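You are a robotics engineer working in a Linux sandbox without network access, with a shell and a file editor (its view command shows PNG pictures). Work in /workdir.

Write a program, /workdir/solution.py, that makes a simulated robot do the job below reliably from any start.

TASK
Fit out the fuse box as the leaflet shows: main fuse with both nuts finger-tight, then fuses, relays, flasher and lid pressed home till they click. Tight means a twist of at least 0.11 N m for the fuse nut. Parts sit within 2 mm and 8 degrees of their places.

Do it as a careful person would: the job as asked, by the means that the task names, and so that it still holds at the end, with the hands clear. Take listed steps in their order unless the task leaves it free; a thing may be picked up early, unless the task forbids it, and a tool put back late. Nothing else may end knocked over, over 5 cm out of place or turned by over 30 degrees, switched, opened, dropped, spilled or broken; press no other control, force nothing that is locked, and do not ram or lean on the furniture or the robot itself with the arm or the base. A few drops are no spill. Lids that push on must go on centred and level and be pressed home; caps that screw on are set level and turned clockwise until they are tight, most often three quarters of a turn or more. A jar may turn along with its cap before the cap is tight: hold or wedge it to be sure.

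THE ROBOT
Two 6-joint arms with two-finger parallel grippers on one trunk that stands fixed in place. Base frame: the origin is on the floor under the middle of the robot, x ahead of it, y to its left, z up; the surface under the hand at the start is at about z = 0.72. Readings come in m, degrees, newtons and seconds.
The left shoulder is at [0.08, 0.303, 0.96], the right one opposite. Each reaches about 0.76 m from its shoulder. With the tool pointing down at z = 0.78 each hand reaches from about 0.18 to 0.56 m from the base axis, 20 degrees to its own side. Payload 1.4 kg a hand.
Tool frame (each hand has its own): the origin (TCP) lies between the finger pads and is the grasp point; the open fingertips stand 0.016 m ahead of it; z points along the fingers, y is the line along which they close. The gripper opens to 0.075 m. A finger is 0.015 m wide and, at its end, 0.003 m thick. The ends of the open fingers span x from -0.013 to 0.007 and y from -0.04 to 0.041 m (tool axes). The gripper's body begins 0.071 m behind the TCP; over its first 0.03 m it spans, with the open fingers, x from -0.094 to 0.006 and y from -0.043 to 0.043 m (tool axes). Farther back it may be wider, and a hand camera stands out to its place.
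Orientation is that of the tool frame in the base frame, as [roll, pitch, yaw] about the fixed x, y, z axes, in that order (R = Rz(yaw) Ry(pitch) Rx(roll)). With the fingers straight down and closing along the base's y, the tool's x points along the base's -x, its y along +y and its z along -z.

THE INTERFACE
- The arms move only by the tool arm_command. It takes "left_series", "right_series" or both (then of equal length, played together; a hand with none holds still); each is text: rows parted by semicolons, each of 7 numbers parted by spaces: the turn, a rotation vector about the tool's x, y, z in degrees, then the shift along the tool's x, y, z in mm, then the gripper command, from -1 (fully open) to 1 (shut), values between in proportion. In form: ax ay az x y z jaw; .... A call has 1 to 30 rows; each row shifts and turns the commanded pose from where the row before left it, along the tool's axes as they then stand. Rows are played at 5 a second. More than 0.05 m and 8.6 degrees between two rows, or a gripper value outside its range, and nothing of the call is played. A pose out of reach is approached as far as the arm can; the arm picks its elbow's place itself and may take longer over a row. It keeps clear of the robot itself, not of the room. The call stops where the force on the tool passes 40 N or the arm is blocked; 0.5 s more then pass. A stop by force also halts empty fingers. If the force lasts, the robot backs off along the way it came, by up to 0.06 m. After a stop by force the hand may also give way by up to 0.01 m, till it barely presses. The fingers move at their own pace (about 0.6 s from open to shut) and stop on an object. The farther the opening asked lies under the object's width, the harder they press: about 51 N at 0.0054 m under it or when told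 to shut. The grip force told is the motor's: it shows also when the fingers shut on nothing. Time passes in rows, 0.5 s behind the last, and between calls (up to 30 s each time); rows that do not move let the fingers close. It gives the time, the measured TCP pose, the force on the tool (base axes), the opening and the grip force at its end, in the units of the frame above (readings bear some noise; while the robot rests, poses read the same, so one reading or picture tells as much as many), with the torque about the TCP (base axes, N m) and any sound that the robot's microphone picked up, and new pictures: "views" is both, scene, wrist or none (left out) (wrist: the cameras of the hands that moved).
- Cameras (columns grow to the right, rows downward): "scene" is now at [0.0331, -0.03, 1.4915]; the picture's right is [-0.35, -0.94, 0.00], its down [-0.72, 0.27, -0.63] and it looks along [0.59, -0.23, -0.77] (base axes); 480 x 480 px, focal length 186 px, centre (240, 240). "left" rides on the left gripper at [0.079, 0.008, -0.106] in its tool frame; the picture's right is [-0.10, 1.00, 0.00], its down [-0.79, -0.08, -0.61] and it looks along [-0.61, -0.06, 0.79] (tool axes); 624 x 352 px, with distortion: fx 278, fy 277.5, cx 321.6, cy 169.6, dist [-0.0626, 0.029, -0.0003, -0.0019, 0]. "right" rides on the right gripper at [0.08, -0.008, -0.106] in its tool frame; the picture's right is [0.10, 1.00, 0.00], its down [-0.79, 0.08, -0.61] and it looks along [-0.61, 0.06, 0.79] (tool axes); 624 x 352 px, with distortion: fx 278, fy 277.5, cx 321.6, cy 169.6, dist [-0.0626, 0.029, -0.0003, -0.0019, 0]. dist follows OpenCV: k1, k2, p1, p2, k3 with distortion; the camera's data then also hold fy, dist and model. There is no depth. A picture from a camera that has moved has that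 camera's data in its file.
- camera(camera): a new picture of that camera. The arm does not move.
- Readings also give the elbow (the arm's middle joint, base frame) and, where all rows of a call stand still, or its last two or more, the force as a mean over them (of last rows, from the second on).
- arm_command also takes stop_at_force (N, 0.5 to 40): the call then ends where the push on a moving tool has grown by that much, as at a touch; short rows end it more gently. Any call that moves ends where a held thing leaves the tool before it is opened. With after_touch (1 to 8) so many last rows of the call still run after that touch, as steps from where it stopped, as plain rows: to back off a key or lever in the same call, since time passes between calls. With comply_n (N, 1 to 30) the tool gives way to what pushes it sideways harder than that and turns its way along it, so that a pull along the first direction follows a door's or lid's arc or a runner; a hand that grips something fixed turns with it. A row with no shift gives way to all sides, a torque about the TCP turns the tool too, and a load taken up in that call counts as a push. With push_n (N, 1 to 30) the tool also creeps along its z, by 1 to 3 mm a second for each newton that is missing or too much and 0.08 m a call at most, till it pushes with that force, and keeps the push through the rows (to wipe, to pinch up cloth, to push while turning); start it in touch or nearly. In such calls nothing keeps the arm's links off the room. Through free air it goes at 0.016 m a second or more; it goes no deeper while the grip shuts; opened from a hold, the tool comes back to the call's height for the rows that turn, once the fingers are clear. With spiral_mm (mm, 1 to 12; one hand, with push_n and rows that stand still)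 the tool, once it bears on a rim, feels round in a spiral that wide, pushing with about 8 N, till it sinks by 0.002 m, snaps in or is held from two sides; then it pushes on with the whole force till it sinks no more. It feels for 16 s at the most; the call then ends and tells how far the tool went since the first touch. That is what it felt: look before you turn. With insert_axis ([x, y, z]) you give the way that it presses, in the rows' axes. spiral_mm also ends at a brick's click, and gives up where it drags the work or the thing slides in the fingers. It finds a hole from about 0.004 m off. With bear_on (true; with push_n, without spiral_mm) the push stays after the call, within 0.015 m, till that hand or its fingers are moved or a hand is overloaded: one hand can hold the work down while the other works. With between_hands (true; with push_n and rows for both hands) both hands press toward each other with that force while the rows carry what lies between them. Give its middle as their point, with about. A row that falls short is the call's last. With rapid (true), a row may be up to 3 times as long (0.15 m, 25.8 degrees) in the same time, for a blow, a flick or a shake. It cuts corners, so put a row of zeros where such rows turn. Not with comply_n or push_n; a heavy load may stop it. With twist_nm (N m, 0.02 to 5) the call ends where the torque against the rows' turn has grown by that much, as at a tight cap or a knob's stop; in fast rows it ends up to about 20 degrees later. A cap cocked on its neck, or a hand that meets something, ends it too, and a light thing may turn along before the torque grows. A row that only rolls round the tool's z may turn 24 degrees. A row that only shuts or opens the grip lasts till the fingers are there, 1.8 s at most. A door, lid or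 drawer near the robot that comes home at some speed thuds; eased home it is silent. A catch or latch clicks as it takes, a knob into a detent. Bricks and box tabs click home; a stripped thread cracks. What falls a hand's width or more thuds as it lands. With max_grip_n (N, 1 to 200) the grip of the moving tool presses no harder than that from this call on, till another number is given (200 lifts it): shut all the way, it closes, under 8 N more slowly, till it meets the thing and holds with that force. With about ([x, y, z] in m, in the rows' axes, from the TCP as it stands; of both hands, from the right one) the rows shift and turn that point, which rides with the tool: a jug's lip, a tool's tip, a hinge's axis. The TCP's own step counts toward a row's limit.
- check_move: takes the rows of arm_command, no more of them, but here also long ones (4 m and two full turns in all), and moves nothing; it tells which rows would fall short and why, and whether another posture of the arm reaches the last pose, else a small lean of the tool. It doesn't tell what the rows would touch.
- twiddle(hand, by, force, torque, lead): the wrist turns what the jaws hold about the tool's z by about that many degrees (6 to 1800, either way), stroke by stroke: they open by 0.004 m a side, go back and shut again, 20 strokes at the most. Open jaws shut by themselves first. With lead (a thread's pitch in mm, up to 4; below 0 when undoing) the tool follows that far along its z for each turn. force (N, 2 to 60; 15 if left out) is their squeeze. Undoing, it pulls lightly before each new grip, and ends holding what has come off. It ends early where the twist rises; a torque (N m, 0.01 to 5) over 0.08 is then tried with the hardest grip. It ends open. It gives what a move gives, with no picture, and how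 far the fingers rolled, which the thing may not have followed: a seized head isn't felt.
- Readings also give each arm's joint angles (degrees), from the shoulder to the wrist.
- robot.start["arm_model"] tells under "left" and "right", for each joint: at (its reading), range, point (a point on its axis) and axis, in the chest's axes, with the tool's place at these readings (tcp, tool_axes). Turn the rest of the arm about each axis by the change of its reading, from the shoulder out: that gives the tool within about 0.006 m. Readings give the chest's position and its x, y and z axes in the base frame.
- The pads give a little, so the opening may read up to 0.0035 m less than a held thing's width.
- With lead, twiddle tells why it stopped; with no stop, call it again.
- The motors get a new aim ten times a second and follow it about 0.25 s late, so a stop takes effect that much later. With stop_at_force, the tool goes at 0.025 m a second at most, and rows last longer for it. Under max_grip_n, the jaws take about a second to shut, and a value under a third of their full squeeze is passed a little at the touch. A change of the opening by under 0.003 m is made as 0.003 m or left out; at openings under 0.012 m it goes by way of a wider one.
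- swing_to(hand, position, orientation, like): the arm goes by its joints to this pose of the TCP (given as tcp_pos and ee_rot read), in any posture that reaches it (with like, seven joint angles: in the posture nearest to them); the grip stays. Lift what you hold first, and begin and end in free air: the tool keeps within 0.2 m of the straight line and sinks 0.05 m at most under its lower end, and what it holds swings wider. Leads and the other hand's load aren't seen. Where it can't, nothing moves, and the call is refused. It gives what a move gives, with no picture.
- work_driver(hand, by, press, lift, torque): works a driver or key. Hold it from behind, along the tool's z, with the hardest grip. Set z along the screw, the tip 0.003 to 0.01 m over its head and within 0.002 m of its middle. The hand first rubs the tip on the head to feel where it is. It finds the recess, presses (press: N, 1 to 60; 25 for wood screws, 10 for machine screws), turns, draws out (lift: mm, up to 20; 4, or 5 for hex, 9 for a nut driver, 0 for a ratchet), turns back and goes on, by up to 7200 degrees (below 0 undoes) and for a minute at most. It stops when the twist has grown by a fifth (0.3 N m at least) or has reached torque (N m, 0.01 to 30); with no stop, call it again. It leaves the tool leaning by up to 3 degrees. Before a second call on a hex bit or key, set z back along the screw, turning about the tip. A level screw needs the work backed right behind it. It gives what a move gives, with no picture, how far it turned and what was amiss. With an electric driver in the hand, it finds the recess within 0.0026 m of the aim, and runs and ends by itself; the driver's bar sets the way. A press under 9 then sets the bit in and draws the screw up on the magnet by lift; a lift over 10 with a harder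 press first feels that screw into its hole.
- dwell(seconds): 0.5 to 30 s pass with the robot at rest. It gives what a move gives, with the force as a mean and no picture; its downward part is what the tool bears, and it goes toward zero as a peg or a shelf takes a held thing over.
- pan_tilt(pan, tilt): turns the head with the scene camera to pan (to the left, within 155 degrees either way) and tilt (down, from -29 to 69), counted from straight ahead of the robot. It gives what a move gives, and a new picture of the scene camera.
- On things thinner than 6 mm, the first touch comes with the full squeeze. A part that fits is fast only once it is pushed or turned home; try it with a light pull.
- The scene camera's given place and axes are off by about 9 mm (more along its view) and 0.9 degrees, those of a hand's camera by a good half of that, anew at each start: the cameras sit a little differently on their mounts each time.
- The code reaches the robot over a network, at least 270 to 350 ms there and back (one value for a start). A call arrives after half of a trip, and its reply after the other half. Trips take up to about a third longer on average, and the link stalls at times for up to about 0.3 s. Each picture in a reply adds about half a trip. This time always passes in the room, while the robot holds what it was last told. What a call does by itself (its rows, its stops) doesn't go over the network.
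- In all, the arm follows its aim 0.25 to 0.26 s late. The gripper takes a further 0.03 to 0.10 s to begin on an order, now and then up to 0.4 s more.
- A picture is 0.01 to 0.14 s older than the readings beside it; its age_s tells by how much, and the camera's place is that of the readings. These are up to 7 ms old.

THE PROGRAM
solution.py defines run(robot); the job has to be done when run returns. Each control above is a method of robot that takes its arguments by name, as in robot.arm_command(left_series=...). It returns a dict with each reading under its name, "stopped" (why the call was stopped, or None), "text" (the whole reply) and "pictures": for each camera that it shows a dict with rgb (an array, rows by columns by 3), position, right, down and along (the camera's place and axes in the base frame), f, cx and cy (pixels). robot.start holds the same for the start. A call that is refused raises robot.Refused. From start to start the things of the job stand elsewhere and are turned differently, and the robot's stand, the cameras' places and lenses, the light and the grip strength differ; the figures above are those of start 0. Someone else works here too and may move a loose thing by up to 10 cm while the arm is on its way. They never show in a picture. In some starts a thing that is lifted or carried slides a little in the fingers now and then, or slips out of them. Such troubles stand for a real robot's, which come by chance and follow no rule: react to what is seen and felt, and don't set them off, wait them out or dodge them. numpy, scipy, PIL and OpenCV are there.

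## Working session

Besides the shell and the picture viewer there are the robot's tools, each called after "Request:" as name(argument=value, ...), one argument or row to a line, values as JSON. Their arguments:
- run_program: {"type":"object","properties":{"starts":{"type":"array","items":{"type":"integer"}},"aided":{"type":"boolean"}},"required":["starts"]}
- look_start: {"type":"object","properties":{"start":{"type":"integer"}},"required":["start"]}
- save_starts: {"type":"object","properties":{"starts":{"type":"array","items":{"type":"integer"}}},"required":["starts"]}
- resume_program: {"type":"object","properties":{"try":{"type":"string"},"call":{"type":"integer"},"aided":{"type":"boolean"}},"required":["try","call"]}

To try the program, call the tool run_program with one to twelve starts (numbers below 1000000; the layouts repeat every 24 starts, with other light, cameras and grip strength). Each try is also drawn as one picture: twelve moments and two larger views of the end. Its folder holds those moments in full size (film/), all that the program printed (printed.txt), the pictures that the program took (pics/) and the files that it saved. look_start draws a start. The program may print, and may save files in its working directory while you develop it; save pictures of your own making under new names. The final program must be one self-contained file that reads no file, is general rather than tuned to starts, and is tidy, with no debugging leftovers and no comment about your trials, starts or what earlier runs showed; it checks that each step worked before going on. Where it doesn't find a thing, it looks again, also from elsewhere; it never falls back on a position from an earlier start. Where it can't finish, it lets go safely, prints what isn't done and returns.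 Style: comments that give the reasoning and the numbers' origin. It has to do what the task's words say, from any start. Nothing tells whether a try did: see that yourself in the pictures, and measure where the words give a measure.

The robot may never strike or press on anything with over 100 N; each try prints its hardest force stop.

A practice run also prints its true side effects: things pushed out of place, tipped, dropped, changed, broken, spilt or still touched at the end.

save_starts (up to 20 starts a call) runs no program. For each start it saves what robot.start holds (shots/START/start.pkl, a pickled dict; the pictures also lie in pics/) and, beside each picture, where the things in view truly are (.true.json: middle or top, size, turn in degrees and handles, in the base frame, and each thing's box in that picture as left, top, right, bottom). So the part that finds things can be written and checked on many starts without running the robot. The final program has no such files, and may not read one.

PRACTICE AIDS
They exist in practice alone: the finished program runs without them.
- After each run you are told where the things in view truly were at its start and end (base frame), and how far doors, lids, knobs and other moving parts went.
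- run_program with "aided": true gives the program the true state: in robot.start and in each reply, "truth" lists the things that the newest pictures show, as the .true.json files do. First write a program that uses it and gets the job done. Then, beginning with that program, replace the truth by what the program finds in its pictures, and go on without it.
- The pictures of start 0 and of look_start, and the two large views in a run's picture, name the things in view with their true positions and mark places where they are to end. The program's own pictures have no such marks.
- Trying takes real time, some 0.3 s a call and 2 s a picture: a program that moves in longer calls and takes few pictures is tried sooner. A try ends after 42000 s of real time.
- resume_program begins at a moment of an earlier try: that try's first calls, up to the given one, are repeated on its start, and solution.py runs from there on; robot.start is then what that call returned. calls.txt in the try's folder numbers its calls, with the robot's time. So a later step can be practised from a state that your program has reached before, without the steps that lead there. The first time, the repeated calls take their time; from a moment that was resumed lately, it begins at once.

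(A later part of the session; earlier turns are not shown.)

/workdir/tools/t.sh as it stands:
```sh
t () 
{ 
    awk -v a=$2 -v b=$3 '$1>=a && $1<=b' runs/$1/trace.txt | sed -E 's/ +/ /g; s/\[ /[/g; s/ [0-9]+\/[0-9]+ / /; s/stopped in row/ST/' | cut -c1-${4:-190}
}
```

```bash
cd /workdir; tools/st 071; grep -a 'DROP\|TRUTH\|FOUND\|PICK\|shut\|LAY\|TROUBLE\|STOOD' runs/071_start*/log.txt | cut -c1-200 | head -120
```

```text
071_start108 calls 493 sim 1022 P !5/1[left nut or block is not where it was] P !52/10[left nut slipped from fingers] PLPLP !205/30[fingers missed left nut] P !243/39[right arm was stopped: stopped in row 5 (right hand): force ] PLP !335/50[fingers missed left nut] PLP !443/68[left nut slipped from fingers] P !493/77[left nut slipped from fingers]
071_start109 calls 80 sim 162 PLP...=mainfus
071_start110 calls 472 sim 1078 P !30/2[left nut slipped from fingers] P !83/11[left nut slipped from fingers] PLP !149/22[left nut slipped from fingers] PLPLP !457/97[fingers missed left nut]
071_start111 calls 441 sim 946 P !32/2[left nut slipped from fingers] P !81/11[left nut slipped from fingers] PLP !335/81[left nut slipped from fingers]
071_start113 calls 88 sim 179 PLP...=mainfus
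071_start114 calls 469 sim 1035 P !28/2[left nut slipped from fingers] P !77/11[left nut slipped from fingers] PLP !153/22[left nut slipped from fingers] P !368/86[left nut slipped from fingers]
runs/071_start108/log.txt:[0 0 0] PICK left nut left [0. 0. 1.] [ 0.87 -0.5   0.  ] 48 0 0.0100 0.0290
runs/071_start108/log.txt:[5 1 11] TROUBLE the left nut or the block is not where it was 
runs/071_start108/log.txt:[30 8 57] FOUND left nut 0.59 [0.58 0.31 0.72] [-0. -0.  1.]
runs/071_start108/log.txt:[30 8 57] TRUTH [579.27 314.87 724.98] [-0.  0.  1.] [{'name': 'fuse nut', 'centre': [0.459, -0.073, 0.725], 'size': [0.015, 0.013, 0.01], 'yaw': -160.0, 'tilt': 0, 'foot_top
runs/071_start108/log.txt:[30 8 57] PICK left nut left [0. 0. 1.] [ 0.87 -0.5   0.  ] 48 0 0.0100 0.0290
runs/071_start108/log.txt:[45 10 86] shut left 0.012 0.0130
runs/071_start108/log.txt:[50 10 100] DROP
runs/071_start108/log.txt:[52 10 104] TROUBLE the left nut slipped from the fingers 
runs/071_start108/log.txt:[78 17 161] FOUND left nut 0.54 [ 0.35 -0.14  0.73] [0. 1. 0.]
runs/071_start108/log.txt:[78 17 161] TRUTH [ 353.04 -140.29  726.45] [0.81 0.59 0.  ] [{'name': 'fuse nut', 'centre': [0.459, -0.073, 0.725], 'size': [0.015, 0.013, 0.01], 'yaw': -160.0, 'tilt': 0, '
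runs/071_start108/log.txt:[78 17 161] PICK left nut right [ 0.  1. -0.] [1. 0. 0.] 0 0 0.0110 0.0310
runs/071_start108/log.txt:[93 19 190] shut right 0.0097 0.0150
runs/071_start108/log.txt:[94 19 192] LAY left nut [0.32 0.   0.73] [ 0.  1. -0.]
runs/071_start108/log.txt:[124 26 264] FOUND left nut 0.59 [ 0.32 -0.    0.73] [-0.  1.  0.]
runs/071_start108/log.txt:[124 26 264] TRUTH [318.94  -1.49 726.59] [0.73 0.68 0.  ] [{'name': 'fuse nut', 'centre': [0.459, -0.073, 0.725], 'size': [0.015, 0.013, 0.01], 'yaw': -160.0, 'tilt': 0, 'fo
runs/071_start108/log.txt:[124 26 264] PICK left nut left [ 0.  1. -0.] [-1.  0.  0.] 0 0 0.0110 0.0310
runs/071_start108/log.txt:[139 28 299] shut left 0.0139 0.0150
runs/071_start108/log.txt:[140 28 302] LAY left nut [0.32 0.   0.73] [ 0.  1. -0.]
runs/071_start108/log.txt:[147 28 318] PICK left nut right [ 0.  1. -0.] [-1.  0.  0.] -40 0 0.0110 0.0310
runs/071_start108/log.txt:[167 30 358] STOOD [-2.5 -1.3  7.7] [ 9.77  6.9  17.39]
runs/071_start108/log.txt:[204 30 421] shut right 0.0 0.0150
runs/071_start108/log.txt:[205 30 423] TROUBLE the fingers missed the left nut 
runs/071_start108/log.txt:[232 37 479] FOUND left nut 0.60 [0.3  0.02 0.73] [0. 1. 0.]
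runs/071_start108/log.txt:[232 37 479] TRUTH [304.36  15.36 726.53] [ 0.42 -0.91  0.  ] [{'name': 'fuse nut', 'centre': [0.459, -0.073, 0.725], 'size': [0.015, 0.013, 0.01], 'yaw': -160.0, 'tilt': 0, 
runs/071_start108/log.txt:[232 37 479] PICK left nut right [ 0.  1. -0.] [1. 0. 0.] -40 0 0.0110 0.0310
runs/071_start108/log.txt:[243 39 505] TROUBLE the right arm was stopped: stopped in row 5 (right hand): the force on the tool passed its limit at 40 N (the readings are from after the stop); the comm
runs/071_start108/log.txt:[270 46 563] FOUND left nut 0.65 [0.3  0.01 0.73] [-0.  1.  0.]
runs/071_start108/log.txt:[270 46 563] TRUTH [298.51  14.18 726.56] [ 0.23 -0.97  0.  ] [{'name': 'fuse nut', 'centre': [0.459, -0.073, 0.725], 'size': [0.015, 0.013, 0.01], 'yaw': -160.0, 'tilt': 0, 
runs/071_start108/log.txt:[270 46 563] PICK left nut left [ 0.  1. -0.] [1. 0. 0.] 0 0 0.0110 0.0310
runs/071_start108/log.txt:[286 48 593] shut left 0.0139 0.0150
runs/071_start108/log.txt:[287 48 596] LAY left nut [0.32 0.   0.73] [ 0.  1. -0.]
runs/071_start108/log.txt:[295 48 612] PICK left nut right [ 0.  1. -0.] [1. 0. 0.] -40 0 0.0110 0.0310
runs/071_start108/log.txt:[334 50 684] shut right 0.0 0.0150
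runs/071_start108/log.txt:[335 50 686] TROUBLE the fingers missed the left nut 
runs/071_start108/log.txt:[362 57 742] FOUND left nut 0.55 [0.3  0.02 0.73] [-0.  1.  0.]
runs/071_start108/log.txt:[362 57 742] TRUTH [301.11  17.47 726.49] [-0.16 -0.99  0.  ] [{'name': 'fuse nut', 'centre': [0.459, -0.073, 0.725], 'size': [0.015, 0.013, 0.01], 'yaw': -160.0, 'tilt': 0, 
runs/071_start108/log.txt:[362 57 742] PICK left nut left [ 0.  1. -0.] [-1.  0.  0.] -40 0 0.0110 0.0310
runs/071_start108/log.txt:[386 59 787] shut left 0.0139 0.0150
runs/071_start108/log.txt:[387 59 790] LAY left nut [0.32 0.   0.72] [ 0. -0.  1.]
runs/071_start108/log.txt:[417 66 862] FOUND left nut 0.77 [ 0.32 -0.    0.72] [0. 0. 1.]
runs/071_start108/log.txt:[417 66 862] TRUTH [315.55  -1.48 725.  ] [0. 0. 1.] [{'name': 'fuse nut', 'centre': [0.459, -0.073, 0.725], 'size': [0.015, 0.013, 0.01], 'yaw': -160.0, 'tilt': 0, 'foot_top
runs/071_start108/log.txt:[417 66 862] PICK left nut right [0. 0. 1.] [0.87 0.5  0.  ] 40 0 0.0100 0.0290
runs/071_start108/log.txt:[436 68 900] shut right 0.0137 0.0130
runs/071_start108/log.txt:[441 68 913] DROP
runs/071_start108/log.txt:[443 68 916] TROUBLE the left nut slipped from the fingers 
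runs/071_start108/log.txt:[469 75 972] FOUND left nut 0.83 [0.45 0.23 0.73] [-0.  0.  1.]
runs/071_start108/log.txt:[469 75 972] TRUTH [453.84 234.77 725.04] [0. 0. 1.] [{'name': 'fuse nut', 'centre': [0.459, -0.073, 0.725], 'size': [0.015, 0.013, 0.01], 'yaw': -160.0, 'tilt': 0, 'foot_top
runs/071_start108/log.txt:[469 75 972] PICK left nut left [0. 0. 1.] [ 0.87 -0.5   0.  ] 48 0 0.0100 0.0290
runs/071_start108/log.txt:[486 77 1004] shut left 0.012 0.0130
runs/071_start108/log.txt:[491 77 1018] DROP
runs/071_start108/log.txt:[493 77 1022] TROUBLE the left nut slipped from the fingers 
runs/071_start109/log.txt:[0 0 0] PICK main fuse left [-0. -0.  1.] [1. 0. 0.] 0 0 0.0120 0.0340
runs/071_start109/log.txt:[13 2 25] shut left 0.0169 0.0180
runs/071_start109/log.txt:[14 2 27] LAY main fuse [0.32 0.   0.73] [-0. -0.  1.]
runs/071_start109/log.txt:[22 2 44] PICK main fuse right [0. 0. 1.] [1. 0. 0.] 0 0 0.0120 0.0340
runs/071_start109/log.txt:[39 4 78] shut right 0.0169 0.0180
runs/071_start109/log.txt:[61 14 120] PICK left nut right [0. 0. 1.] [0.87 0.5  0.  ] 0 0 0.0100 0.0290
runs/071_start109/log.txt:[72 16 146] shut right 0.0122 0.0130
runs/071_start109/log.txt:[73 16 148] LAY left nut [0.32 0.   0.73] [ 0. -0.  1.]
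runs/071_start110/log.txt:[0 0 0] PICK left nut right [0. 0. 1.] [-0.87  0.5   0.  ] -15 0 0.0100 0.0290
runs/071_start110/log.txt:[23 2 43] shut right 0.012 0.0130
runs/071_start110/log.txt:[28 2 56] DROP
runs/071_start110/log.txt:[30 2 60] TROUBLE the left nut slipped from the fingers 
runs/071_start110/log.txt:[57 9 122] FOUND left nut 0.73 [0.26 0.13 0.72] [0. 0. 1.]
runs/071_start110/log.txt:[57 9 122] TRUTH [257.8  125.73 725.  ] [0. 0. 1.] [{'name': 'fuse nut', 'centre': [0.257, 0.125, 0.725], 'size': [0.015, 0.013, 0.01], 'yaw': 142.0, 'tilt': 180, 'foot_top_z
runs/071_start110/log.txt:[57 9 122] PICK left nut right [0. 0. 1.] [-0.87  0.5   0.  ] 0 0 0.0100 0.0290
runs/071_start110/log.txt:[76 11 160] shut right 0.0135 0.0130
runs/071_start110/log.txt:[81 11 175] DROP
runs/071_start110/log.txt:[83 11 178] TROUBLE the left nut slipped from the fingers 
runs/071_start110/log.txt:[109 18 237] FOUND left nut 0.74 [0.35 0.27 0.72] [0. 0. 1.]
runs/071_start110/log.txt:[109 18 237] TRUTH [346.77 269.93 725.  ] [0. 0. 1.] [{'name': 'fuse nut', 'centre': [0.211, 0.072, 0.727], 'size': [0.015, 0.013, 0.01], 'yaw': 168.0, 'tilt': 90, 'foot_top_
runs/071_start110/log.txt:[109 18 237] PICK left nut left [ 0. -0.  1.] [ 0. -1.  0.] 0 0 0.0100 0.0290
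runs/071_start110/log.txt:[120 20 260] shut left 0.012 0.0130
runs/071_start110/log.txt:[121 20 263] LAY left nut [0.3  0.02 0.73] [ 0. -0.  1.]
runs/071_start110/log.txt:[130 20 283] PICK left nut right [0. 0. 1.] [ 0. -1.  0.] 0 0 0.0100 0.0290
runs/071_start110/log.txt:[142 22 311] shut right 0.012 0.0130
runs/071_start110/log.txt:[147 22 326] DROP
runs/071_start110/log.txt:[149 22 329] TROUBLE the left nut slipped from the fingers 
runs/071_start110/log.txt:[342 83 764] FOUND left nut 0.62 [0.21 0.07 0.73] [-0.  1. -0.]
runs/071_start110/log.txt:[342 83 764] TRUTH [212.6   72.12 726.45] [-1.   -0.02 -0.  ] [{'name': 'fuse nut', 'centre': [0.211, 0.072, 0.727], 'size': [0.015, 0.013, 0.01], 'yaw': 168.0, 'tilt': 90, '
runs/071_start110/log.txt:[342 83 764] PICK left nut right [ 0.  1. -0.] [-1.  0.  0.] -20 0 0.0077 0.0310
runs/071_start110/log.txt:[355 85 823] shut right 0.0093 0.0150
runs/071_start110/log.txt:[356 85 826] LAY left nut [0.3  0.   0.73] [ 0.  1. -0.]
runs/071_start110/log.txt:[394 93 916] FOUND left nut 0.68 [0.3  0.   0.73] [0. 1. 0.]
runs/071_start110/log.txt:[394 93 916] TRUTH [298.48   0.25 726.59] [-0.88 -0.48  0.  ] [{'name': 'fuse nut', 'centre': [0.298, -0.001, 0.727], 'size': [0.015, 0.013, 0.01], 'yaw': -61.0, 'tilt': 90, 
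runs/071_start110/log.txt:[394 93 916] PICK left nut left [ 0.  1. -0.] [-1.  0.  0.] 0 0 0.0110 0.0310
runs/071_start110/log.txt:[408 95 954] shut left 0.0138 0.0150
runs/071_start110/log.txt:[409 95 956] LAY left nut [0.3  0.   0.73] [ 0.  1. -0.]
runs/071_start110/log.txt:[417 95 974] PICK left nut right [ 0.  1. -0.] [-1.  0.  0.] -40 0 0.0110 0.0310
runs/071_start110/log.txt:[456 97 1046] shut right 0.0 0.0150
runs/071_start110/log.txt:[457 97 1048] TROUBLE the fingers missed the left nut 
runs/071_start111/log.txt:[0 0 0] PICK left nut right [0. 0. 1.] [-0.87 -0.5   0.  ] 0 0 0.0100 0.0290
runs/071_start111/log.txt:[25 2 44] shut right 0.0121 0.0130
runs/071_start111/log.txt:[30 2 57] DROP
runs/071_start111/log.txt:[32 2 61] TROUBLE the left nut slipped from the fingers 
runs/071_start111/log.txt:[59 9 125] FOUND left nut 0.76 [ 0.26 -0.    0.72] [0. 0. 1.]
runs/071_start111/log.txt:[59 9 125] TRUTH [261.56  -4.56 724.92] [-0. -0.  1.] [{'name': 'fuse nut', 'centre': [0.521, 0.036, 0.725], 'size': [0.015, 0.013, 0.01], 'yaw': -136.0, 'tilt': 0, 'foot_top
runs/071_start111/log.txt:[59 9 125] PICK left nut right [0. 0. 1.] [-0.87 -0.5   0.  ] 0 0 0.0100 0.0290
runs/071_start111/log.txt:[73 11 152] shut right 0.0121 0.0130
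runs/071_start111/log.txt:[79 11 169] DROP
runs/071_start111/log.txt:[81 11 173] TROUBLE the left nut slipped from the fingers 
runs/071_start111/log.txt:[289 77 614] FOUND left nut 0.84 [0.52 0.04 0.72] [0. 0. 1.]
runs/071_start111/log.txt:[289 77 614] TRUTH [521.58  37.52 725.  ] [0. 0. 1.] [{'name': 'fuse nut', 'centre': [0.237, 0.109, 0.725], 'size': [0.015, 0.013, 0.01], 'yaw': 10.0, 'tilt': 0, 'foot_top_z'
runs/071_start111/log.txt:[289 77 614] PICK left nut left [ 0. -0.  1.] [-0.87  0.5   0.  ] 15 0 0.0100 0.0290
runs/071_start111/log.txt:[305 79 672] shut left 0.0121 0.0130
runs/071_start111/log.txt:[306 79 674] LAY left nut [0.32 0.   0.72] [ 0. -0.  1.]
runs/071_start111/log.txt:[314 79 694] PICK left nut right [0. 0. 1.] [ 0. -1.  0.] 0 0 0.0100 0.0290
runs/071_start111/log.txt:[328 81 725] shut right 0.0121 0.0130
runs/071_start111/log.txt:[333 81 739] DROP
runs/071_start111/log.txt:[335 81 742] TROUBLE the left nut slipped from the fingers 
runs/071_start113/log.txt:[0 0 0] PICK main fuse left [-0. -0.  1.] [-1.  0.  0.] 0 0 0.0120 0.0340
runs/071_start113/log.txt:[15 2 30] shut left 0.0171 0.0180
runs/071_start113/log.txt:[16 2 32] LAY main fuse [ 0.26 -0.02  0.73] [-0. -0.  1.]
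runs/071_start113/log.txt:[26 2 51] PICK main fuse right [0. 0. 1.] [1. 0. 0.] 0 0 0.0120 0.0340
runs/071_start113/log.txt:[47 4 91] shut right 0.0171 0.0180
runs/071_start113/log.txt:[68 13 129] PICK left nut left [0. 0. 1.] [ 0. -1.  0.] 20 0 0.0100 0.0290
runs/071_start113/log.txt:[82 15 159] shut left 0.012 0.0130
runs/071_start113/log.txt:[83 15 161] LAY left nut [ 0.3  -0.02  0.73] [ 0. -0.  1.]
runs/071_start114/log.txt:[0 0 0] PICK left nut left [0. 0. 1.] [ 0.87 -0.5   0.  ] 0 0 0.0100 0.0290
runs/071_start114/log.txt:[21 2 39] shut left 0.0122 0.0130
```

```bash
cd /workdir; cat dev/e26.py; cat dev/full.py; cat tools/build; wc -l src/*.py
```

```text
def run(robot):
    s, r = fresh(robot); _D['limit'] = 17 * 60; nut = r.parts[1]; rng = np.random.default_rng(s); mode = s % 2
    drops = [1] * 6
    def truth():
        h = r.nearest_first(nut.T[:3, 3])[0]; t = robot.camera(camera=h.side).get('truth')
        log('TRUTH', nut.T[:3, 3] / MM, nut.T[:3, 2], [x for x in (t.values() if isinstance(t, dict) else t or []) if 'nut' in str(x)[:60]])
    def in_hand(self, hand, T):
        if hand.load is nut and drops:
            drops.pop()
            P = self.staging(nut, hand, inv(hand.grip), self.fitting_grips(nut))[1]
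            self.travel(hand, hand.solve(shift(z=0.03) @ P @ inv(hand.grip)))
            Ts = poses(P[:3, 3] + (0, 0, .075), Rotation.from_rotvec(rng.normal(size=(3000, 3)) * .8).as_matrix() @ P[:3, :3])
            Ts = Ts[(Ts[:, 2, 2] < .55) & (Ts[:, 2, 2] > .2)] @ inv(hand.grip)
            self.travel(hand, next(self.first_clear(hand, Ts, lambda q: np.abs(q - hand.q).max(1), .02)))
            log('DROP'); hand.set_opening(hand.opening + .02); hand.jaw = 1.; hand.play([hand.command] * 4)
            hand.check_load()
        Finder.in_hand(self, hand, T)
    def search_again(self, part):
        Finder.search_again(self, part); truth(); checkpoint(self, 'again')
    Fitter.search_again = search_again
    try:
        if s in FLIP:
            r.persist(r.fit, r.parts[0], 2)
            hand = r.bring(nut); F = r.fitting_grips(nut); r.put_down(hand, F)
            for k in range(2):      # onto its side, head known
                o = [o for o in r.fetches(nut) if abs(o[2].lean + 40 * DEG) < .01 and o[2].depth > .009][0]
                g = Grip(nut.kind, Z, o[2].G[:3, 1], -40 * DEG, .009)
                g = Grip(nut.kind, Z, o[2].G[:3, 1], -40 * DEG, .009, -2 * MM)
                if r.pick(o[1], nut, g, o[4]): break
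            hand = o[1]; up = nut.kind.up(turn(y=172 * DEG) @ inv(g.G)); up = up if up[2] < .5 else nut.kind.up(turn(y=188 * DEG) @ inv(g.G))
            nut.T = nut.kind.resting(up, *nut.T[:2, 3], 0.0, r.bench); r.put_down(hand, F); head = nut.T[:3, 2].copy(); log('HEAD', head)
            r.search_again(nut)
            if nut.T[:3, 2] @ head < 0: nut.T = pose(nut.T[:3, 3], rot(np.pi * UP) @ nut.T[:3, :3])
            both = Kind.righting_grips; Kind.righting_grips = lambda k, up: both(k, up)[1:]
            r.persist(r.fit, nut, 2)
        else:
            Fitter.in_hand = in_hand; r.parts[0].T = r.parts[0].T
            r.persist(r.fit, nut, 7)
    except _Stop: print('time')
FLIP = (109, 113)
def fresh(robot, name='found'):
    import glob
    s = int(_os.getcwd().split('start')[-1]); r = restore(robot, sorted(glob.glob('/workdir/runs/*_start%d/cp/*_%s.pkl' % (s, name)))[-1])
    for h in r.hands: h.command = h.q.copy()
    return s, r

_run = run
def run(robot):
    _D['limit'] = 265 * 60
    try: _run(robot)
    except _Stop: print('time')
#!/bin/bash
# tools/build [extra.py ...]  -> solution.py (debug);  tools/build final -> stripped
cd /workdir; export LC_ALL=C
if [ "$1" = final ]; then cat $(ls src/s[0-9]*.py | sort) | grep -v '#DBG$' > solution.py
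else cat $(ls src/s[0-9]*.py | sort) src/dbg.py > dev/sol.py; cat dev/sol.py "$@" > solution.py; fi
    63 src/dbg.py
   198 src/s1_geom.py
    74 src/s1h_shape.py
   380 src/s2_arm.py
   149 src/s3_box.py
   172 src/s3k_kinds.py
    55 src/s4_cal.py
   276 src/s4v_vision.py
   231 src/s5_room.py
   357 src/s6_find.py
   280 src/s7_plan.py
   256 src/s8_work.py
   325 src/s9_fit.py
  2816 total
```

```bash
cd /workdir; diff -ru /tmp/src_070 src | grep -v '^Only' | cut -c1-170
```

```text
diff -ru /tmp/src_070/s3k_kinds.py src/s3k_kinds.py
--- /tmp/src_070/s3k_kinds.py	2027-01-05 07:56:57.049854818 +0000
+++ src/s3k_kinds.py	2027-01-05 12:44:33.111942487 +0000
@@ -48,7 +48,8 @@
         self.body, self.colour = solids[0], solids[0].colour
         self.opaque = Shape(solids[:1], False) if name == "lid" else self.shape
         self.half = self.body.corners.max(0)
-        self.thinnest = 2 * self.half.min() - 3.5 * MM        # the least opening of fingers that hold it: the pads give
+        self.give = (2.2 if name == "nut" else 3.5) * MM        # of the pads, at most; a nut's widths differ by only 3 mm
+        self.thinnest = 2 * self.half.min() - self.give        # the least opening of fingers that hold it
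         self.depth, self.entry = depth * MM, entry * MM
         self.hover = 42 * MM if name == "lid" else self.entry + 12 * MM        # the lid has to clear the relays
         self.foot = self.shape.low * Z
@@ -98,6 +99,10 @@
             return [Grip(self, up, Y, -30 * DEG, 2 * self.half[2] - out)]        # the hands cannot face each other squarely
         return [Grip(self, up, np.cross(Z, up), lean * DEG, self.deepest(up), out) for lean in (0, -15, -30, 12)]
 
+    def righting_grips(self, up):
+        """Grips that leave one end free, and lean so far that the hand can stand it on that end."""
+        return [Grip(self, up, sign * np.cross(Z, up), -40 * DEG, self.deepest(up), 1 * MM) for sign in (-1, 1)]
+
     def prying_grips(self):
         """Grips by its ends, right down to what it is plugged into."""
         return [Grip(self, Z, across, 0.0, 2 * self.half[2]) for across in (X, -X)]
diff -ru /tmp/src_070/s6_find.py src/s6_find.py
--- /tmp/src_070/s6_find.py	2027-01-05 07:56:57.049914608 +0000
+++ src/s6_find.py	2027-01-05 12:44:33.115255849 +0000
@@ -245,11 +245,16 @@
         return self.pictures([(apply(self.box, (x - step / 2, y + step, -BOX_HEIGHT)), -UP, 0.26) for x, y in places])
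 
     def close_looks(self, parts):
-        """Near views of parts: from both ends of those with print on their head, and from farther of the whole lid."""
+        """Near views of parts: from both ends of those with print on their head, from farther of the whole lid,
+        and from all round of a nut that may have tipped over."""
         targets = []
         for part in parts:
-            axis, near, sides = (1, 0.26, (0.4, 0, -0.4)) if part.kind.name == "lid" else (2, 0.17, (0.8, -0.8) if part.kind.name in PRINTED else (0,))
-            targets += [(part.T[:3, 3], unit(-UP + side * part.T[:3, axis] * (1, 1, 0)), near) for side in sides]
+            near, slants = 0.17, np.outer((0.8, -0.8) if part.kind.name in PRINTED else 0, part.T[:3, 2])
+            if part.kind.name == "lid":
+                near, slants = 0.26, np.outer((0.4, 0, -0.4), part.T[:3, 1])
+            if part.kind.name == "nut" and part.upset:
+                slants = np.array([(0, 0, 0), (-0.9, 0, 0), (0.4, 0.8, 0), (0.4, -0.8, 0)])
+            targets += [(part.T[:3, 3], unit(slant * (1, 1, 0) - UP), near) for slant in slants]
         return self.pictures(targets)
 
     def confirm(self, views, least=LIKELY):
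diff -ru /tmp/src_070/s7_plan.py src/s7_plan.py
--- /tmp/src_070/s7_plan.py	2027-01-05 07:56:57.049945658 +0000
+++ src/s7_plan.py	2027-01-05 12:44:33.113244518 +0000
@@ -65,6 +65,8 @@
         """The hands and grips that can start the part to its seat when it lies with `up` upward."""
         if up[2] > 0.5:
             return fitting
+        if part.kind.name == "nut":
+            return [(fitting[0][0], hand, grip) for hand in self.hands for grip in part.kind.righting_grips(up)]
         ways = []
         for grip in () if part.kind.flat else part.kind.offering_grips(up):
             for hand in self.hands:
diff -ru /tmp/src_070/s8_work.py src/s8_work.py
--- /tmp/src_070/s8_work.py	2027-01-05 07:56:57.049930338 +0000
+++ src/s8_work.py	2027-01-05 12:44:33.113595428 +0000
@@ -8,12 +8,12 @@
 
 
 class Handler(Planner):
-    def shut(self, hand, width):
-        """Closes the fingers; tells whether they hold something of this width.  The pads give by up to 3.5 mm."""
+    def shut(self, hand, kind, width):
+        """Closes the fingers; tells whether they hold a part of this kind by this width."""
         hand.jaw = 1.0
         hand.play([hand.command] * 3)
         log('shut', hand.side, hand.opening, '%.4f' % width)  #DBG
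-        return width - 3.5 * MM < hand.opening < width + 2 * MM
+        return width - kind.give < hand.opening < width + 2 * MM
 
     def lower(self, hand, T, within=0.5 * MM):
         """Brings the fingers down until they or their load touch, at about the pose T."""
@@ -56,8 +56,14 @@
         hand.go(above)
         hand.settle(above, within=1.5 * MM, tries=12)
         self.check_place(hand, part, G, False)
-        if depth > 8 * MM:
-            hand.go(backed(part.T @ G, 4 * MM), 5 * MM)
+        near = backed(part.T @ G, 4 * MM)
+        for last in (False, False, True) if depth > 8 * MM else ():
+            hand.go(near, 5 * MM)
+            if last or hand.force[2] < 2.5 or hand.tool()[2, 3] < near[2, 3] + 2 * MM:
+                break
+            log('STOOD', hand.force, (hand.tool() - near)[:3, 3] / MM)  #DBG
+            hand.go(shift(z=8 * MM) @ hand.tool(), learn=False)        # a finger stands on the part, and would tip it over
+            hand.settle(backed(part.T @ G, depth + 3 * MM), within=1.5 * MM, tries=12)
 
     def drag(self, part, hand, path, move):
         log('DRAG', part.name, hand.side, move / MM, hand.solve(path[0]) / DEG, np.arccos(-path[:, 2, 2]) / DEG, part.T[:3, 3] / MM)  #DBG
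@@ -94,7 +100,7 @@
             self.lower(hand, part.T @ G)
         else:
             hand.settle(part.T @ G, weight=0.7)
-        planned = self.shut(hand, grip.width)
+        planned = self.shut(hand, part.kind, grip.width)
         if not (planned or anyhow and part.kind.thinnest < hand.opening < opening - 2 * MM):
             hand.set_opening(opening)
             raise Trouble("the fingers missed the " + part.name)
@@ -165,7 +171,7 @@
             raise Trouble("the %s may be held the wrong way round" % part.name)
         taker.go(Q @ grip.G @ shift(z=-3 * MM))
         taker.settle(Q @ grip.G)
-        if not self.shut(taker, grip.width):
+        if not self.shut(taker, part.kind, grip.width):
             taker.set_opening(grip.width + 0.01)
             raise Trouble("the %s hand missed the %s" % (taker.side, part.name))
         giver.set_opening(giver.opening + 0.012)
@@ -214,6 +220,14 @@
             raise Trouble("no grip can lift the " + part.name)
         self.drag(part, *dragging)
 
+    def stand_up(self, hand, fitting):
+        """Sets a nut that has been lifted from its side down on its free end."""
+        part = hand.load
+        hand.grip = hand.grip @ turn(x=np.pi * (hand.grip[0, 2] > 0))
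+        part.T = pose(part.T[:3, 3])
+        self.put_down(hand, fitting)
+        self.search_again(part)
+
     def bring(self, part):
         """Gets the part into a hand that can fit it."""
         fallen = part.kind.name == "lid" and part.source is not None        # it may lie aslant, and is too large to move about much
@@ -226,8 +240,13 @@
                 self.improve(part, fitting, limit)
                 continue
             hand, grip, opening = way
-            if self.pick(hand, part, grip, opening):
-                return hand if grip.up[2] > 0.5 else self.hand_over(hand, self.fitting_grips(part, slack + 0.5))
+            if not self.pick(hand, part, grip, opening):
+                continue
+            if grip.up[2] > 0.5:
+                return hand
+            if not part.kind.flat:
+                return self.hand_over(hand, self.fitting_grips(part, slack + 0.5))
+            self.stand_up(hand, fitting)
         raise Trouble("the %s could not be brought to its seat" % part.name)
 
     def put_down(self, hand, fitting):
diff -ru /tmp/src_070/s9_fit.py src/s9_fit.py
--- /tmp/src_070/s9_fit.py	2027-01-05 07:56:57.049959148 +0000
+++ src/s9_fit.py	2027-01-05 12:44:33.114972439 +0000
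@@ -7,8 +7,10 @@
 LID_TILT = 4 * DEG     # one corner can be right down while the others are still clear of the box
 NUT_GRIP = 40.0        # N; a nut's flats are 7.2 mm long, so its corners prise the fingers open at 0.29 N m
 NUT_FLATS = 12.1 * MM  # the opening that is read on its flats, 13 mm apart, under that grip
+BARE_STUD = 7.3 * MM   # and the one on an M8 stud that has lost its nut
 MISHAPS = (Trouble, ValueError, IndexError, TypeError)        # the last three: a search that came up empty
 STROKES = 60           # six turns in the shortest strokes, and some to spare
+SLIPS = 12             # strokes in which the fingers may come off the nut
 
 
 def say(trouble):
@@ -87,6 +89,8 @@
             aim = next_probe(missed) - drift
             landed = self.set_down(hand, seat, aim, 2 * MM)
             home, height = self.push_in(hand, seat, landed)
+            if kind.name == "nut" and height < THREAD / 2:
+                raise Trouble("the %s went past its stud" % part.name)
             if home:
                 return hand.set_opening(hand.opening + RELEASE)
             if height < 0.3 * kind.entry:
@@ -136,7 +140,7 @@
                     return
                 hand.go(shift(z=2 * MM) @ T, learn=False)
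                 hand.settle(T, within=1 * MM)
-                if not self.shut(hand, width + 1 * MM):
+                if not self.shut(hand, hand.load.kind, width + 1 * MM):
                     break
         raise Trouble("the lid did not click")
 
@@ -201,11 +205,12 @@
             height = max(0.0, THREAD - PITCH * before / (2 * np.pi))
             part.T, low = self.box @ shift(z=height) @ part.seat, height < 1 * MM
             path, turned = self.stroke(hand, part, height, slips)
-            if held >= 2 or path is None or before > 11 * 2 * np.pi:
+            if held >= 2 or path is None or before > 11 * 2 * np.pi or len(slips) > SLIPS or not part.fitted:
                 break
             log('stroke %.0f' % (turned / DEG), len(path) * 5 - 5, 'snap %.0f' % ((turned - before) / DEG), hand.solve(path[0]) / DEG, hand.solve(path[-1]) / DEG)  #DBG
             self.travel(hand, hand.solve(shift(z=NUT_LIFT) @ path[0]))
             path, slipped, sure = self.turn_nut(hand, part, path, turned, 2 if low else 12)
+            part.fitted = height < 5 * MM or abs(hand.opening - BARE_STUD) > 0.7 * MM
             held = sure * low + held * (part.turned < before + 45 * DEG or before > 7 * 2 * np.pi)
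             hand.set_opening(NUT_OPENING)
             if slipped:        # both fingers may be on one side of the stud
```

```bash
cd /workdir; tools/l 071_start110 417 457 'xxxx' 200 | head -40; source tools/t.sh; t 071_start110 417 457 170 | head -50
```

```text
[417 95 974] PICK left nut right [0 1 -0] [-1 0 0] -40 0 0.0110 0.0310
[422 96 988] locate left nut 0.89 shown 1.00 True [-0.79 2.94 0.07] [0.48 0.25 1.6 ]
[423 96 990] settled 0 [-0.14 0.36 -0.84] elbow 110
[424 97 992] locate left nut 0.84 shown 1.00 True [0.07 -0.16 -0 ] [0.39 0.27 1.07]
[455 97 1045] settled 30 [0.14 -0.21 -6.04] elbow 107
[456 97 1046] shut right 0.0 0.0150
[457 97 1048] TROUBLE the fingers missed the left nut 
[457 97 1048] checkpoint trouble
417 973.9 send l tip [298.96 3.7 762.03] q [51.01 46.19 86.51 49.92 88.3 -7. ] F [0.7 0. -0.1] M [0.05 -0.01 0.01] op 0.0258 0.0 
418 976.0 send r tip [251.54 -359.82 936.09] q [-13.11 -8.01 118.01 69.05 88.73 -27.61] F [-0.74 0.37 -0.08] M [0.02 0. 0. ] op 0.0312 0.1 
419 980.9 send l tip [251.44 361.74 937.12] q [-11.89 -4.81 115.38 71.32 89.89 -24.59] F [-0.4 0. 0.2] M [0.02 -0.01 0.01] op 0.0258 0.0 
420 986.1 send r tip [305.48 -12.51 756.98] q [25.6 44.97 112.28 26.1 49. 85.09] F [0.1 -0.1 0.5] M [0.01 0.04 0.05] op 0.0312 0.0 
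421 987.1 rebase r tip [305.31 -12.6 756.94] q [25.6 44.98 112.29 26.11 49. 85.03] F [-0.1 -0.7 -0.9] M [0.05 0. 0. ] op 0.0312 0.0 
422 988.2 send r tip [305.34 -12.47 756.97] q [25.62 44.97 112.29 26.1 49. 85.09] F [-0.06 0.17 0.17] M [-0.01 0.02 0.01] op 0.0312 0.1 
423 990.5 send r tip [303.52 -3.3 742.51] q [26.9 48.58 110.3 24.38 48.3 84.69] F [-0.1 0.6 -0.3] M [-0.01 0. 0. ] op 0.0312 0.0 
424 991.6 send r tip [303.5 -3.31 742.37] q [26.93 48.56 110.3 24.39 48.38 84.71] F [0.22 -0.06 0. ] M [0.04 0.02 0. ] op 0.0312 0.1 
425 994.1 send r tip [301.8 0.33 729.97] q [27.42 51.5 108.82 23.41 47.81 84.01] F [0. 0.5 0.2] M [0. 0.01 0.01] op 0.0312 0.0 
426 995.8 send r tip [301.16 0.79 728.82] q [27.54 51.69 108.82 23.2 47.81 84.07] F [-0.6 -1. 2.3] M [-0.24 -0.09 -0.04] op 0.0312 0.0 
427 997.5 send r tip [301.1 1.72 728.74] q [27.69 51.76 108.61 23.3 47.85 84.1 ] F [-0.1 0.4 0.9] M [-0.02 0.01 -0.01] op 0.0312 0.1 
428 999.1 send r tip [301.18 1.87 728.56] q [27.7 51.85 108.49 23.41 47.86 84.08] F [-0.2 -1. 0. ] M [0. 0.02 0. ] op 0.0312 0.1 
429 1001.0 send r tip [301.96 1.55 728.81] q [27.6 51.88 108.3 23.68 47.87 84.08] F [-0.6 -2.1 2.8] M [-0.23 -0.24 -0.13] op 0.0312 0.0 
430 1002.8 send r tip [301.52 1.84 728.9 ] q [27.67 51.92 108.23 23.8 47.83 84.02] F [-1.5 -0.2 3.2] M [-0.22 -0.25 -0.12] op 0.0312 0.1 
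431 1004.5 send r tip [302.01 1.82 728.83] q [27.62 51.98 108.11 23.89 47.82 84.08] F [-0.3 -1.5 3.6] M [-0.32 -0.39 -0.23] op 0.0312 0.0 
432 1006.1 send r tip [301.91 1.64 728.92] q [27.61 51.98 108.11 23.99 47.82 84.09] F [0.5 -2.1 6. ] M [-0.49 -0.57 -0.24] op 0.0312 0.0 
433 1007.8 send r tip [301.63 1.69 729.16] q [27.62 52. 108.02 24.19 47.78 83.99] F [-1.4 -0.7 5.6] M [-0.55 -0.59 -0.2 ] op 0.0312 0.0 
434 1009.5 send r tip [302.5 1.64 729.5 ] q [27.51 52.17 107.62 24.71 47.68 84.01] F [-0.9 -2.4 7.2] M [-0.64 -0.69 -0.25] op 0.0312 0.1 
435 1011.2 send r tip [301.61 2.41 729.16] q [27.68 51.98 108.2 23.68 47.62 83.99] F [-1.5 -0.6 4.4] M [-0.32 -0.36 -0.19] op 0.0312 0.1 
436 1012.9 send r tip [301.63 1.95 729.26] q [27.59 51.98 108.2 23.8 47.57 83.99] F [-1.8 -2.2 5.8] M [-0.51 -0.57 -0.3 ] op 0.0312 0.2 
437 1014.5 send r tip [301.61 1.66 729.41] q [27.54 51.99 108.2 23.89 47.53 83.97] F [-0.9 -1.9 6.3] M [-0.55 -0.59 -0.17] op 0.0312 0.2 
438 1016.2 send r tip [302.08 2.28 730.3 ] q [27.49 52.2 107.71 24.51 47.19 83.9 ] F [-1.2 -2.1 6.6] M [-0.55 -0.65 -0.31] op 0.0309 0.0 
439 1017.9 send r tip [301.6 2.41 730.79] q [27.48 52.21 107.72 24.6 47. 83.89] F [-1.7 -2.2 7.8] M [-0.7 -0.76 -0.3 ] op 0.0312 0.1 
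440 1019.6 send r tip [302.06 2.63 731.86] q [27.4 52.49 107.01 25.7 46.71 83.8 ] F [-1. -1.9 6.4] M [-0.62 -0.65 -0.29] op 0.0309 0.1 
441 1021.3 send r tip [301.86 2.85 731.31] q [27.38 52.07 108.29 23.51 46.51 83.81] F [1.9 -0.5 3.5] M [-0.49 -0.19 0.01] op 0.0312 0.0 
442 1022.9 send r tip [301.89 2.96 732.26] q [27.23 52.25 108.1 23.81 45.97 83.68] F [0. -0.9 3.8] M [-0.31 -0.34 -0.1 ] op 0.0312 0.1 
443 1024.6 send r tip [301.28 2.84 731.73] q [27.4 52.15 108.08 23.98 46.42 83.6 ] F [-1.4 -0.9 4.2] M [-0.42 -0.43 -0.17] op 0.0312 0.4 
444 1026.3 send r tip [301.6 2.52 731.44] q [27.3 52.27 108.01 24.03 46.33 83.61] F [-1.8 -2.2 7.7] M [-0.6 -0.66 -0.3 ] op 0.0312 0.1 
445 1028.0 send r tip [301.74 2.94 733.63] q [27.07 52.48 107.71 24.51 45.39 83.23] F [-0.6 -1.6 6.9] M [-0.54 -0.65 -0.25] op 0.0312 0.0 
446 1029.7 send r tip [300.71 2.27 731.1 ] q [27.48 52.27 107.7 24.7 46.79 83.2 ] F [-0.3 -0.3 2.9] M [-0.31 -0.39 -0.21] op 0.0312 0.2 
447 1031.3 send r tip [301.26 2.63 731.94] q [27.34 52.51 107.34 25.13 46.31 83.19] F [-1.5 -2.7 7.8] M [-0.68 -0.73 -0.34] op 0.0309 0.0 
448 1033.1 send r tip [301.43 2.64 733.62] q [27.09 52.61 107.32 25.22 45.51 82.93] F [0.2 -0.7 4.5] M [-0.36 -0.38 -0.19] op 0.0312 0.1 
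449 1034.7 send r tip [300.56 2. 731.46] q [27.45 52.46 107.19 25.6 46.77 82.88] F [-0.4 -0.9 5.2] M [-0.46 -0.57 -0.18] op 0.0312 0.1 
450 1036.4 send r tip [300.94 1.82 732.55] q [27.21 52.58 107.13 25.71 46.17 82.7 ] F [-0.1 -1.7 5. ] M [-0.47 -0.56 -0.21] op 0.0312 0.2 
451 1038.0 send r tip [301.63 2.62 733.55] q [27.13 52.87 106.61 26.3 45.69 82.77] F [-0.6 -3.1 8.3] M [-0.73 -0.78 -0.35] op 0.0309 0.1 
452 1039.7 send r tip [301.86 2.13 733.43] q [27.01 52.09 108.4 23.49 45.61 82.79] F [1.4 -0.3 5. ] M [-0.53 -0.13 0.03] op 0.0312 0.0 
453 1041.4 send r tip [301.54 2.15 733.45] q [27.01 52.32 108.03 24.12 45.49 82.8 ] F [-1.7 -0.5 4.1] M [-0.45 -0.22 -0.03] op 0.0312 0.4 
454 1043.1 send r tip [301.66 2.36 733.67] q [27. 52.5 107.63 24.71 45.4 82.81] F [0.9 -0.7 7.6] M [-0.83 -0.39 0.03] op 0.0312 0.0 
455 1044.8 send r tip [301.47 2.43 734.36] q [26.91 52.65 107.48 24.99 45. 82.7 ] F [-2.3 -2.5 8.3] M [-0.7 -0.79 -0.33] op 0.0312 0.0 
456 1046.5 send r tip [301.39 2.56 734.67] q [26.94 52.58 107.5 25.01 45.01 82.69] F [-0.68 -0.48 1.85] M [0.02 0.01 0.01] op 0.0 42.2 
457 1048.1 send r tip [301.43 2.55 734.68] q [26.93 52.58 107.49 25.01 45.01 82.69] F [-0.36 -0.14 0.69] M [0.05 -0.01 0.03] op 0.0309 0.0 
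```

```bash
cd /workdir; sed -n 1,135p src/s3k_kinds.py
```

```text
# ---------------------------------------------------------------- the parts
# A part's frame has its origin in the middle of its body; when it is fitted, its axes are the box's,
# and its head points up.  Sizes were measured with the hand cameras.

X, Y, Z = np.eye(3)
# The flat of a finger near its tip, in the tool frame.
PAD = np.array([(x, 0, 16 - s) for s in np.arange(0, 26, 0.5) for x in np.arange(6, -7.1 - 1.1 * s, -0.5)]) * MM


class Grip:
    """A way to hold a part: closing along `across` from the side `up`, with the tool leaning by `lean`.

    The fingers reach `depth` under the part's face.  They are `aside` from its middle, or else they
    leave `out` of its head free for the other hand.  `G` is the tool's pose in the part's frame.
    """

    def __init__(self, kind, up, across, lean, depth, out=None, aside=0.0):
        if kind.name == "main" and abs(across[1]) > 0.5:
            depth = min(depth, 9 * MM)                                      # clear of the holes in its tabs
        self.touch = depth > np.ptp(kind.body.corners @ up) - 0.5 * MM      # the fingertips go down to the bench
        self.up, self.lean, self.depth, self.out = up, lean, depth, out
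        corners = kind.shape.corners if abs(across[2]) > 0.5 else kind.body.corners
        low, high = (corners @ across).min(), (corners @ across).max()
        self.width = high - low
        R = rot((0, -lean, 0))
        pad = PAD @ R.T
        sunk = depth - pad[:, 2].max()
        touching = pad[pad[:, 2] + sunk > 0, 0]
        along = -max(touching.mean(), touching.max() - 12.5 * MM) if out is None else kind.half[2] - out - touching.max()
        face = pose(up * (kind.body.corners @ up).max() + across * (low + high) / 2, np.array([np.cross(up, across), across, -up]).T)
        self.G = face @ pose((along + aside, 0, sunk), R)
        self.cost = abs(lean) / (30 * DEG) + 3 * (1 - depth / kind.deepest(up)) + 0.7 * abs(across[2]) + abs(aside) / (6 * MM)


class Kind:
    """A sort of part.

    ups    directions that can point up when it lies, one of each set that looks alike
    depth  how far below its head the fingers hold it when they fit it (mm)
    entry  how far above its seat it first meets the box (mm)
    turns  how many turns about its z fit its seat
    """

    def __init__(self, name, solids, ups, depth, entry, turns=2):
        self.name, self.shape, self.ups = name, Shape(solids, name == "flasher"), np.array(ups, float)
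        self.body, self.colour = solids[0], solids[0].colour
        self.opaque = Shape(solids[:1], False) if name == "lid" else self.shape
        self.half = self.body.corners.max(0)
        self.give = (2.2 if name == "nut" else 3.5) * MM        # of the pads, at most; a nut's widths differ by only 3 mm
        self.thinnest = 2 * self.half.min() - self.give        # the least opening of fingers that hold it
        self.depth, self.entry = depth * MM, entry * MM
        self.hover = 42 * MM if name == "lid" else self.entry + 12 * MM        # the lid has to clear the relays
        self.foot = self.shape.low * Z
        self.turns = np.array([turn(z=2 * np.pi * k / turns) for k in range(turns)])
        self.flat = name in ("nut", "main", "lid")        # fitted as it lies; the others lie on their side

    def resting(self, up, x, y, yaw, level):
        """Poses on a level surface; `yaw` is the heading of the head, or else of the part's x."""
        ahead = X if abs(up[2]) > 0.5 else unit(Z - up[2] * up)
        R = Rotation.from_rotvec(np.multiply.outer(yaw, UP)).as_matrix() @ np.array([ahead, np.cross(up, ahead), up])
        corners = self.body.corners if self.name == "blade" else self.shape.corners
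        return poses(np.stack(np.broadcast_arrays(x, y, level - (corners @ up).min()), -1), R)

    def up(self, T):
        """The direction of the part that points up at the pose T."""
        if self.name == "flasher" and abs(T[2, 2]) < 0.7:
            return unit(T[2, :3] * (1, 1, 0))
        normals = self.body.planes[:, :3]
        return normals[(normals @ T[2, :3]).argmax()].round(6)

    def acrosses(self, up):
        """The directions along which the fingers can close, coming from `up`."""
        if abs(up[2]) < 0.5:
            lines = [np.cross(Z, up), Z]
        elif self.name == "nut":
            lines = [rot((0, 0, k * 60 * DEG)) @ Y for k in range(3)]
        else:
            lines = [Y, X]
        if self.name == "main" and up[2] < 0.5:        # its tabs are in the way
            lines = lines[1:]
        return [sign * line for line in lines for sign in (1, -1)]

    def deepest(self, up):
        """How deep the fingers go for a part that lies on the bench."""
        height = np.ptp(self.shape.corners @ up)
        return self.depth if up[2] > 0.5 else height if height < 8 * MM else min(height - 2 * MM, 21 * MM)

    def top_grips(self):
        """Grips for fitting it."""
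        return [Grip(self, Z, across, lean * DEG, self.depth) for across in self.acrosses(Z) for lean in (0, 10, 20, 30, 40, 48, -15, -30)]

    def offering_grips(self, up):
        """Grips that leave its head free for the other hand."""
        out = min(self.depth + 2.5 * MM, 1.22 * self.half[2])
        if up[2] < -0.5:
            return [Grip(self, up, Y, -30 * DEG, 2 * self.half[2] - out)]        # the hands cannot face each other squarely
        return [Grip(self, up, np.cross(Z, up), lean * DEG, self.deepest(up), out) for lean in (0, -15, -30, 12)]

    def righting_grips(self, up):
        """Grips that leave one end free, and lean so far that the hand can stand it on that end."""
        return [Grip(self, up, sign * np.cross(Z, up), -40 * DEG, self.deepest(up), 1 * MM) for sign in (-1, 1)]

    def prying_grips(self):
        """Grips by its ends, right down to what it is plugged into."""
        return [Grip(self, Z, across, 0.0, 2 * self.half[2]) for across in (X, -X)]

    def any_grips(self, up, asides=(0,)):
        """Grips for moving it."""
        return [Grip(self, up, across, lean * DEG, self.deepest(up) * share, aside=aside * MM) for aside in asides
                for across in self.acrosses(up) for lean in (0, 15, 30, 40, 50, -20, -37, -40) for share in (1.0, 0.7)]


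def centred(size, colour, at=(0, 0, 0)):
    return brick(np.array(at) - np.array(size) / 2, np.array(at) + np.array(size) / 2, colour)


def blade(colour):
    pins = [centred((5.2, 0.7, 6.5), "neutral", (x, 0, -9.4)) for x in (-4.65, 4.65)]
    return Kind("blade", [centred((19.1, 5.1, 12.3), colour)] + pins, [Y, X, Z], 7, 6.5)


def cartridge(colour):
    return Kind("cartridge", [centred((12, 14, 22), colour)], [X, Y, Z], 6, 12.5)


def relay(colour):
    pins = [centred((0.8, 6.3, 11), "warm", (8.4, 0, -18))]
    pins += [centred((6.3, 0.8, 11), "warm", (x, y, -18)) for x, y in ((0, 8.4), (0, -8.4), (-8.0, 0))]
    return Kind("relay", [centred((28, 28, 25), colour)] + pins, [-Y, -Z, Z], 11, 11, turns=1)


KINDS = {**{colour + " blade": blade(colour) for colour in ("red", "blue", "yellow", "green", "warm")},
```

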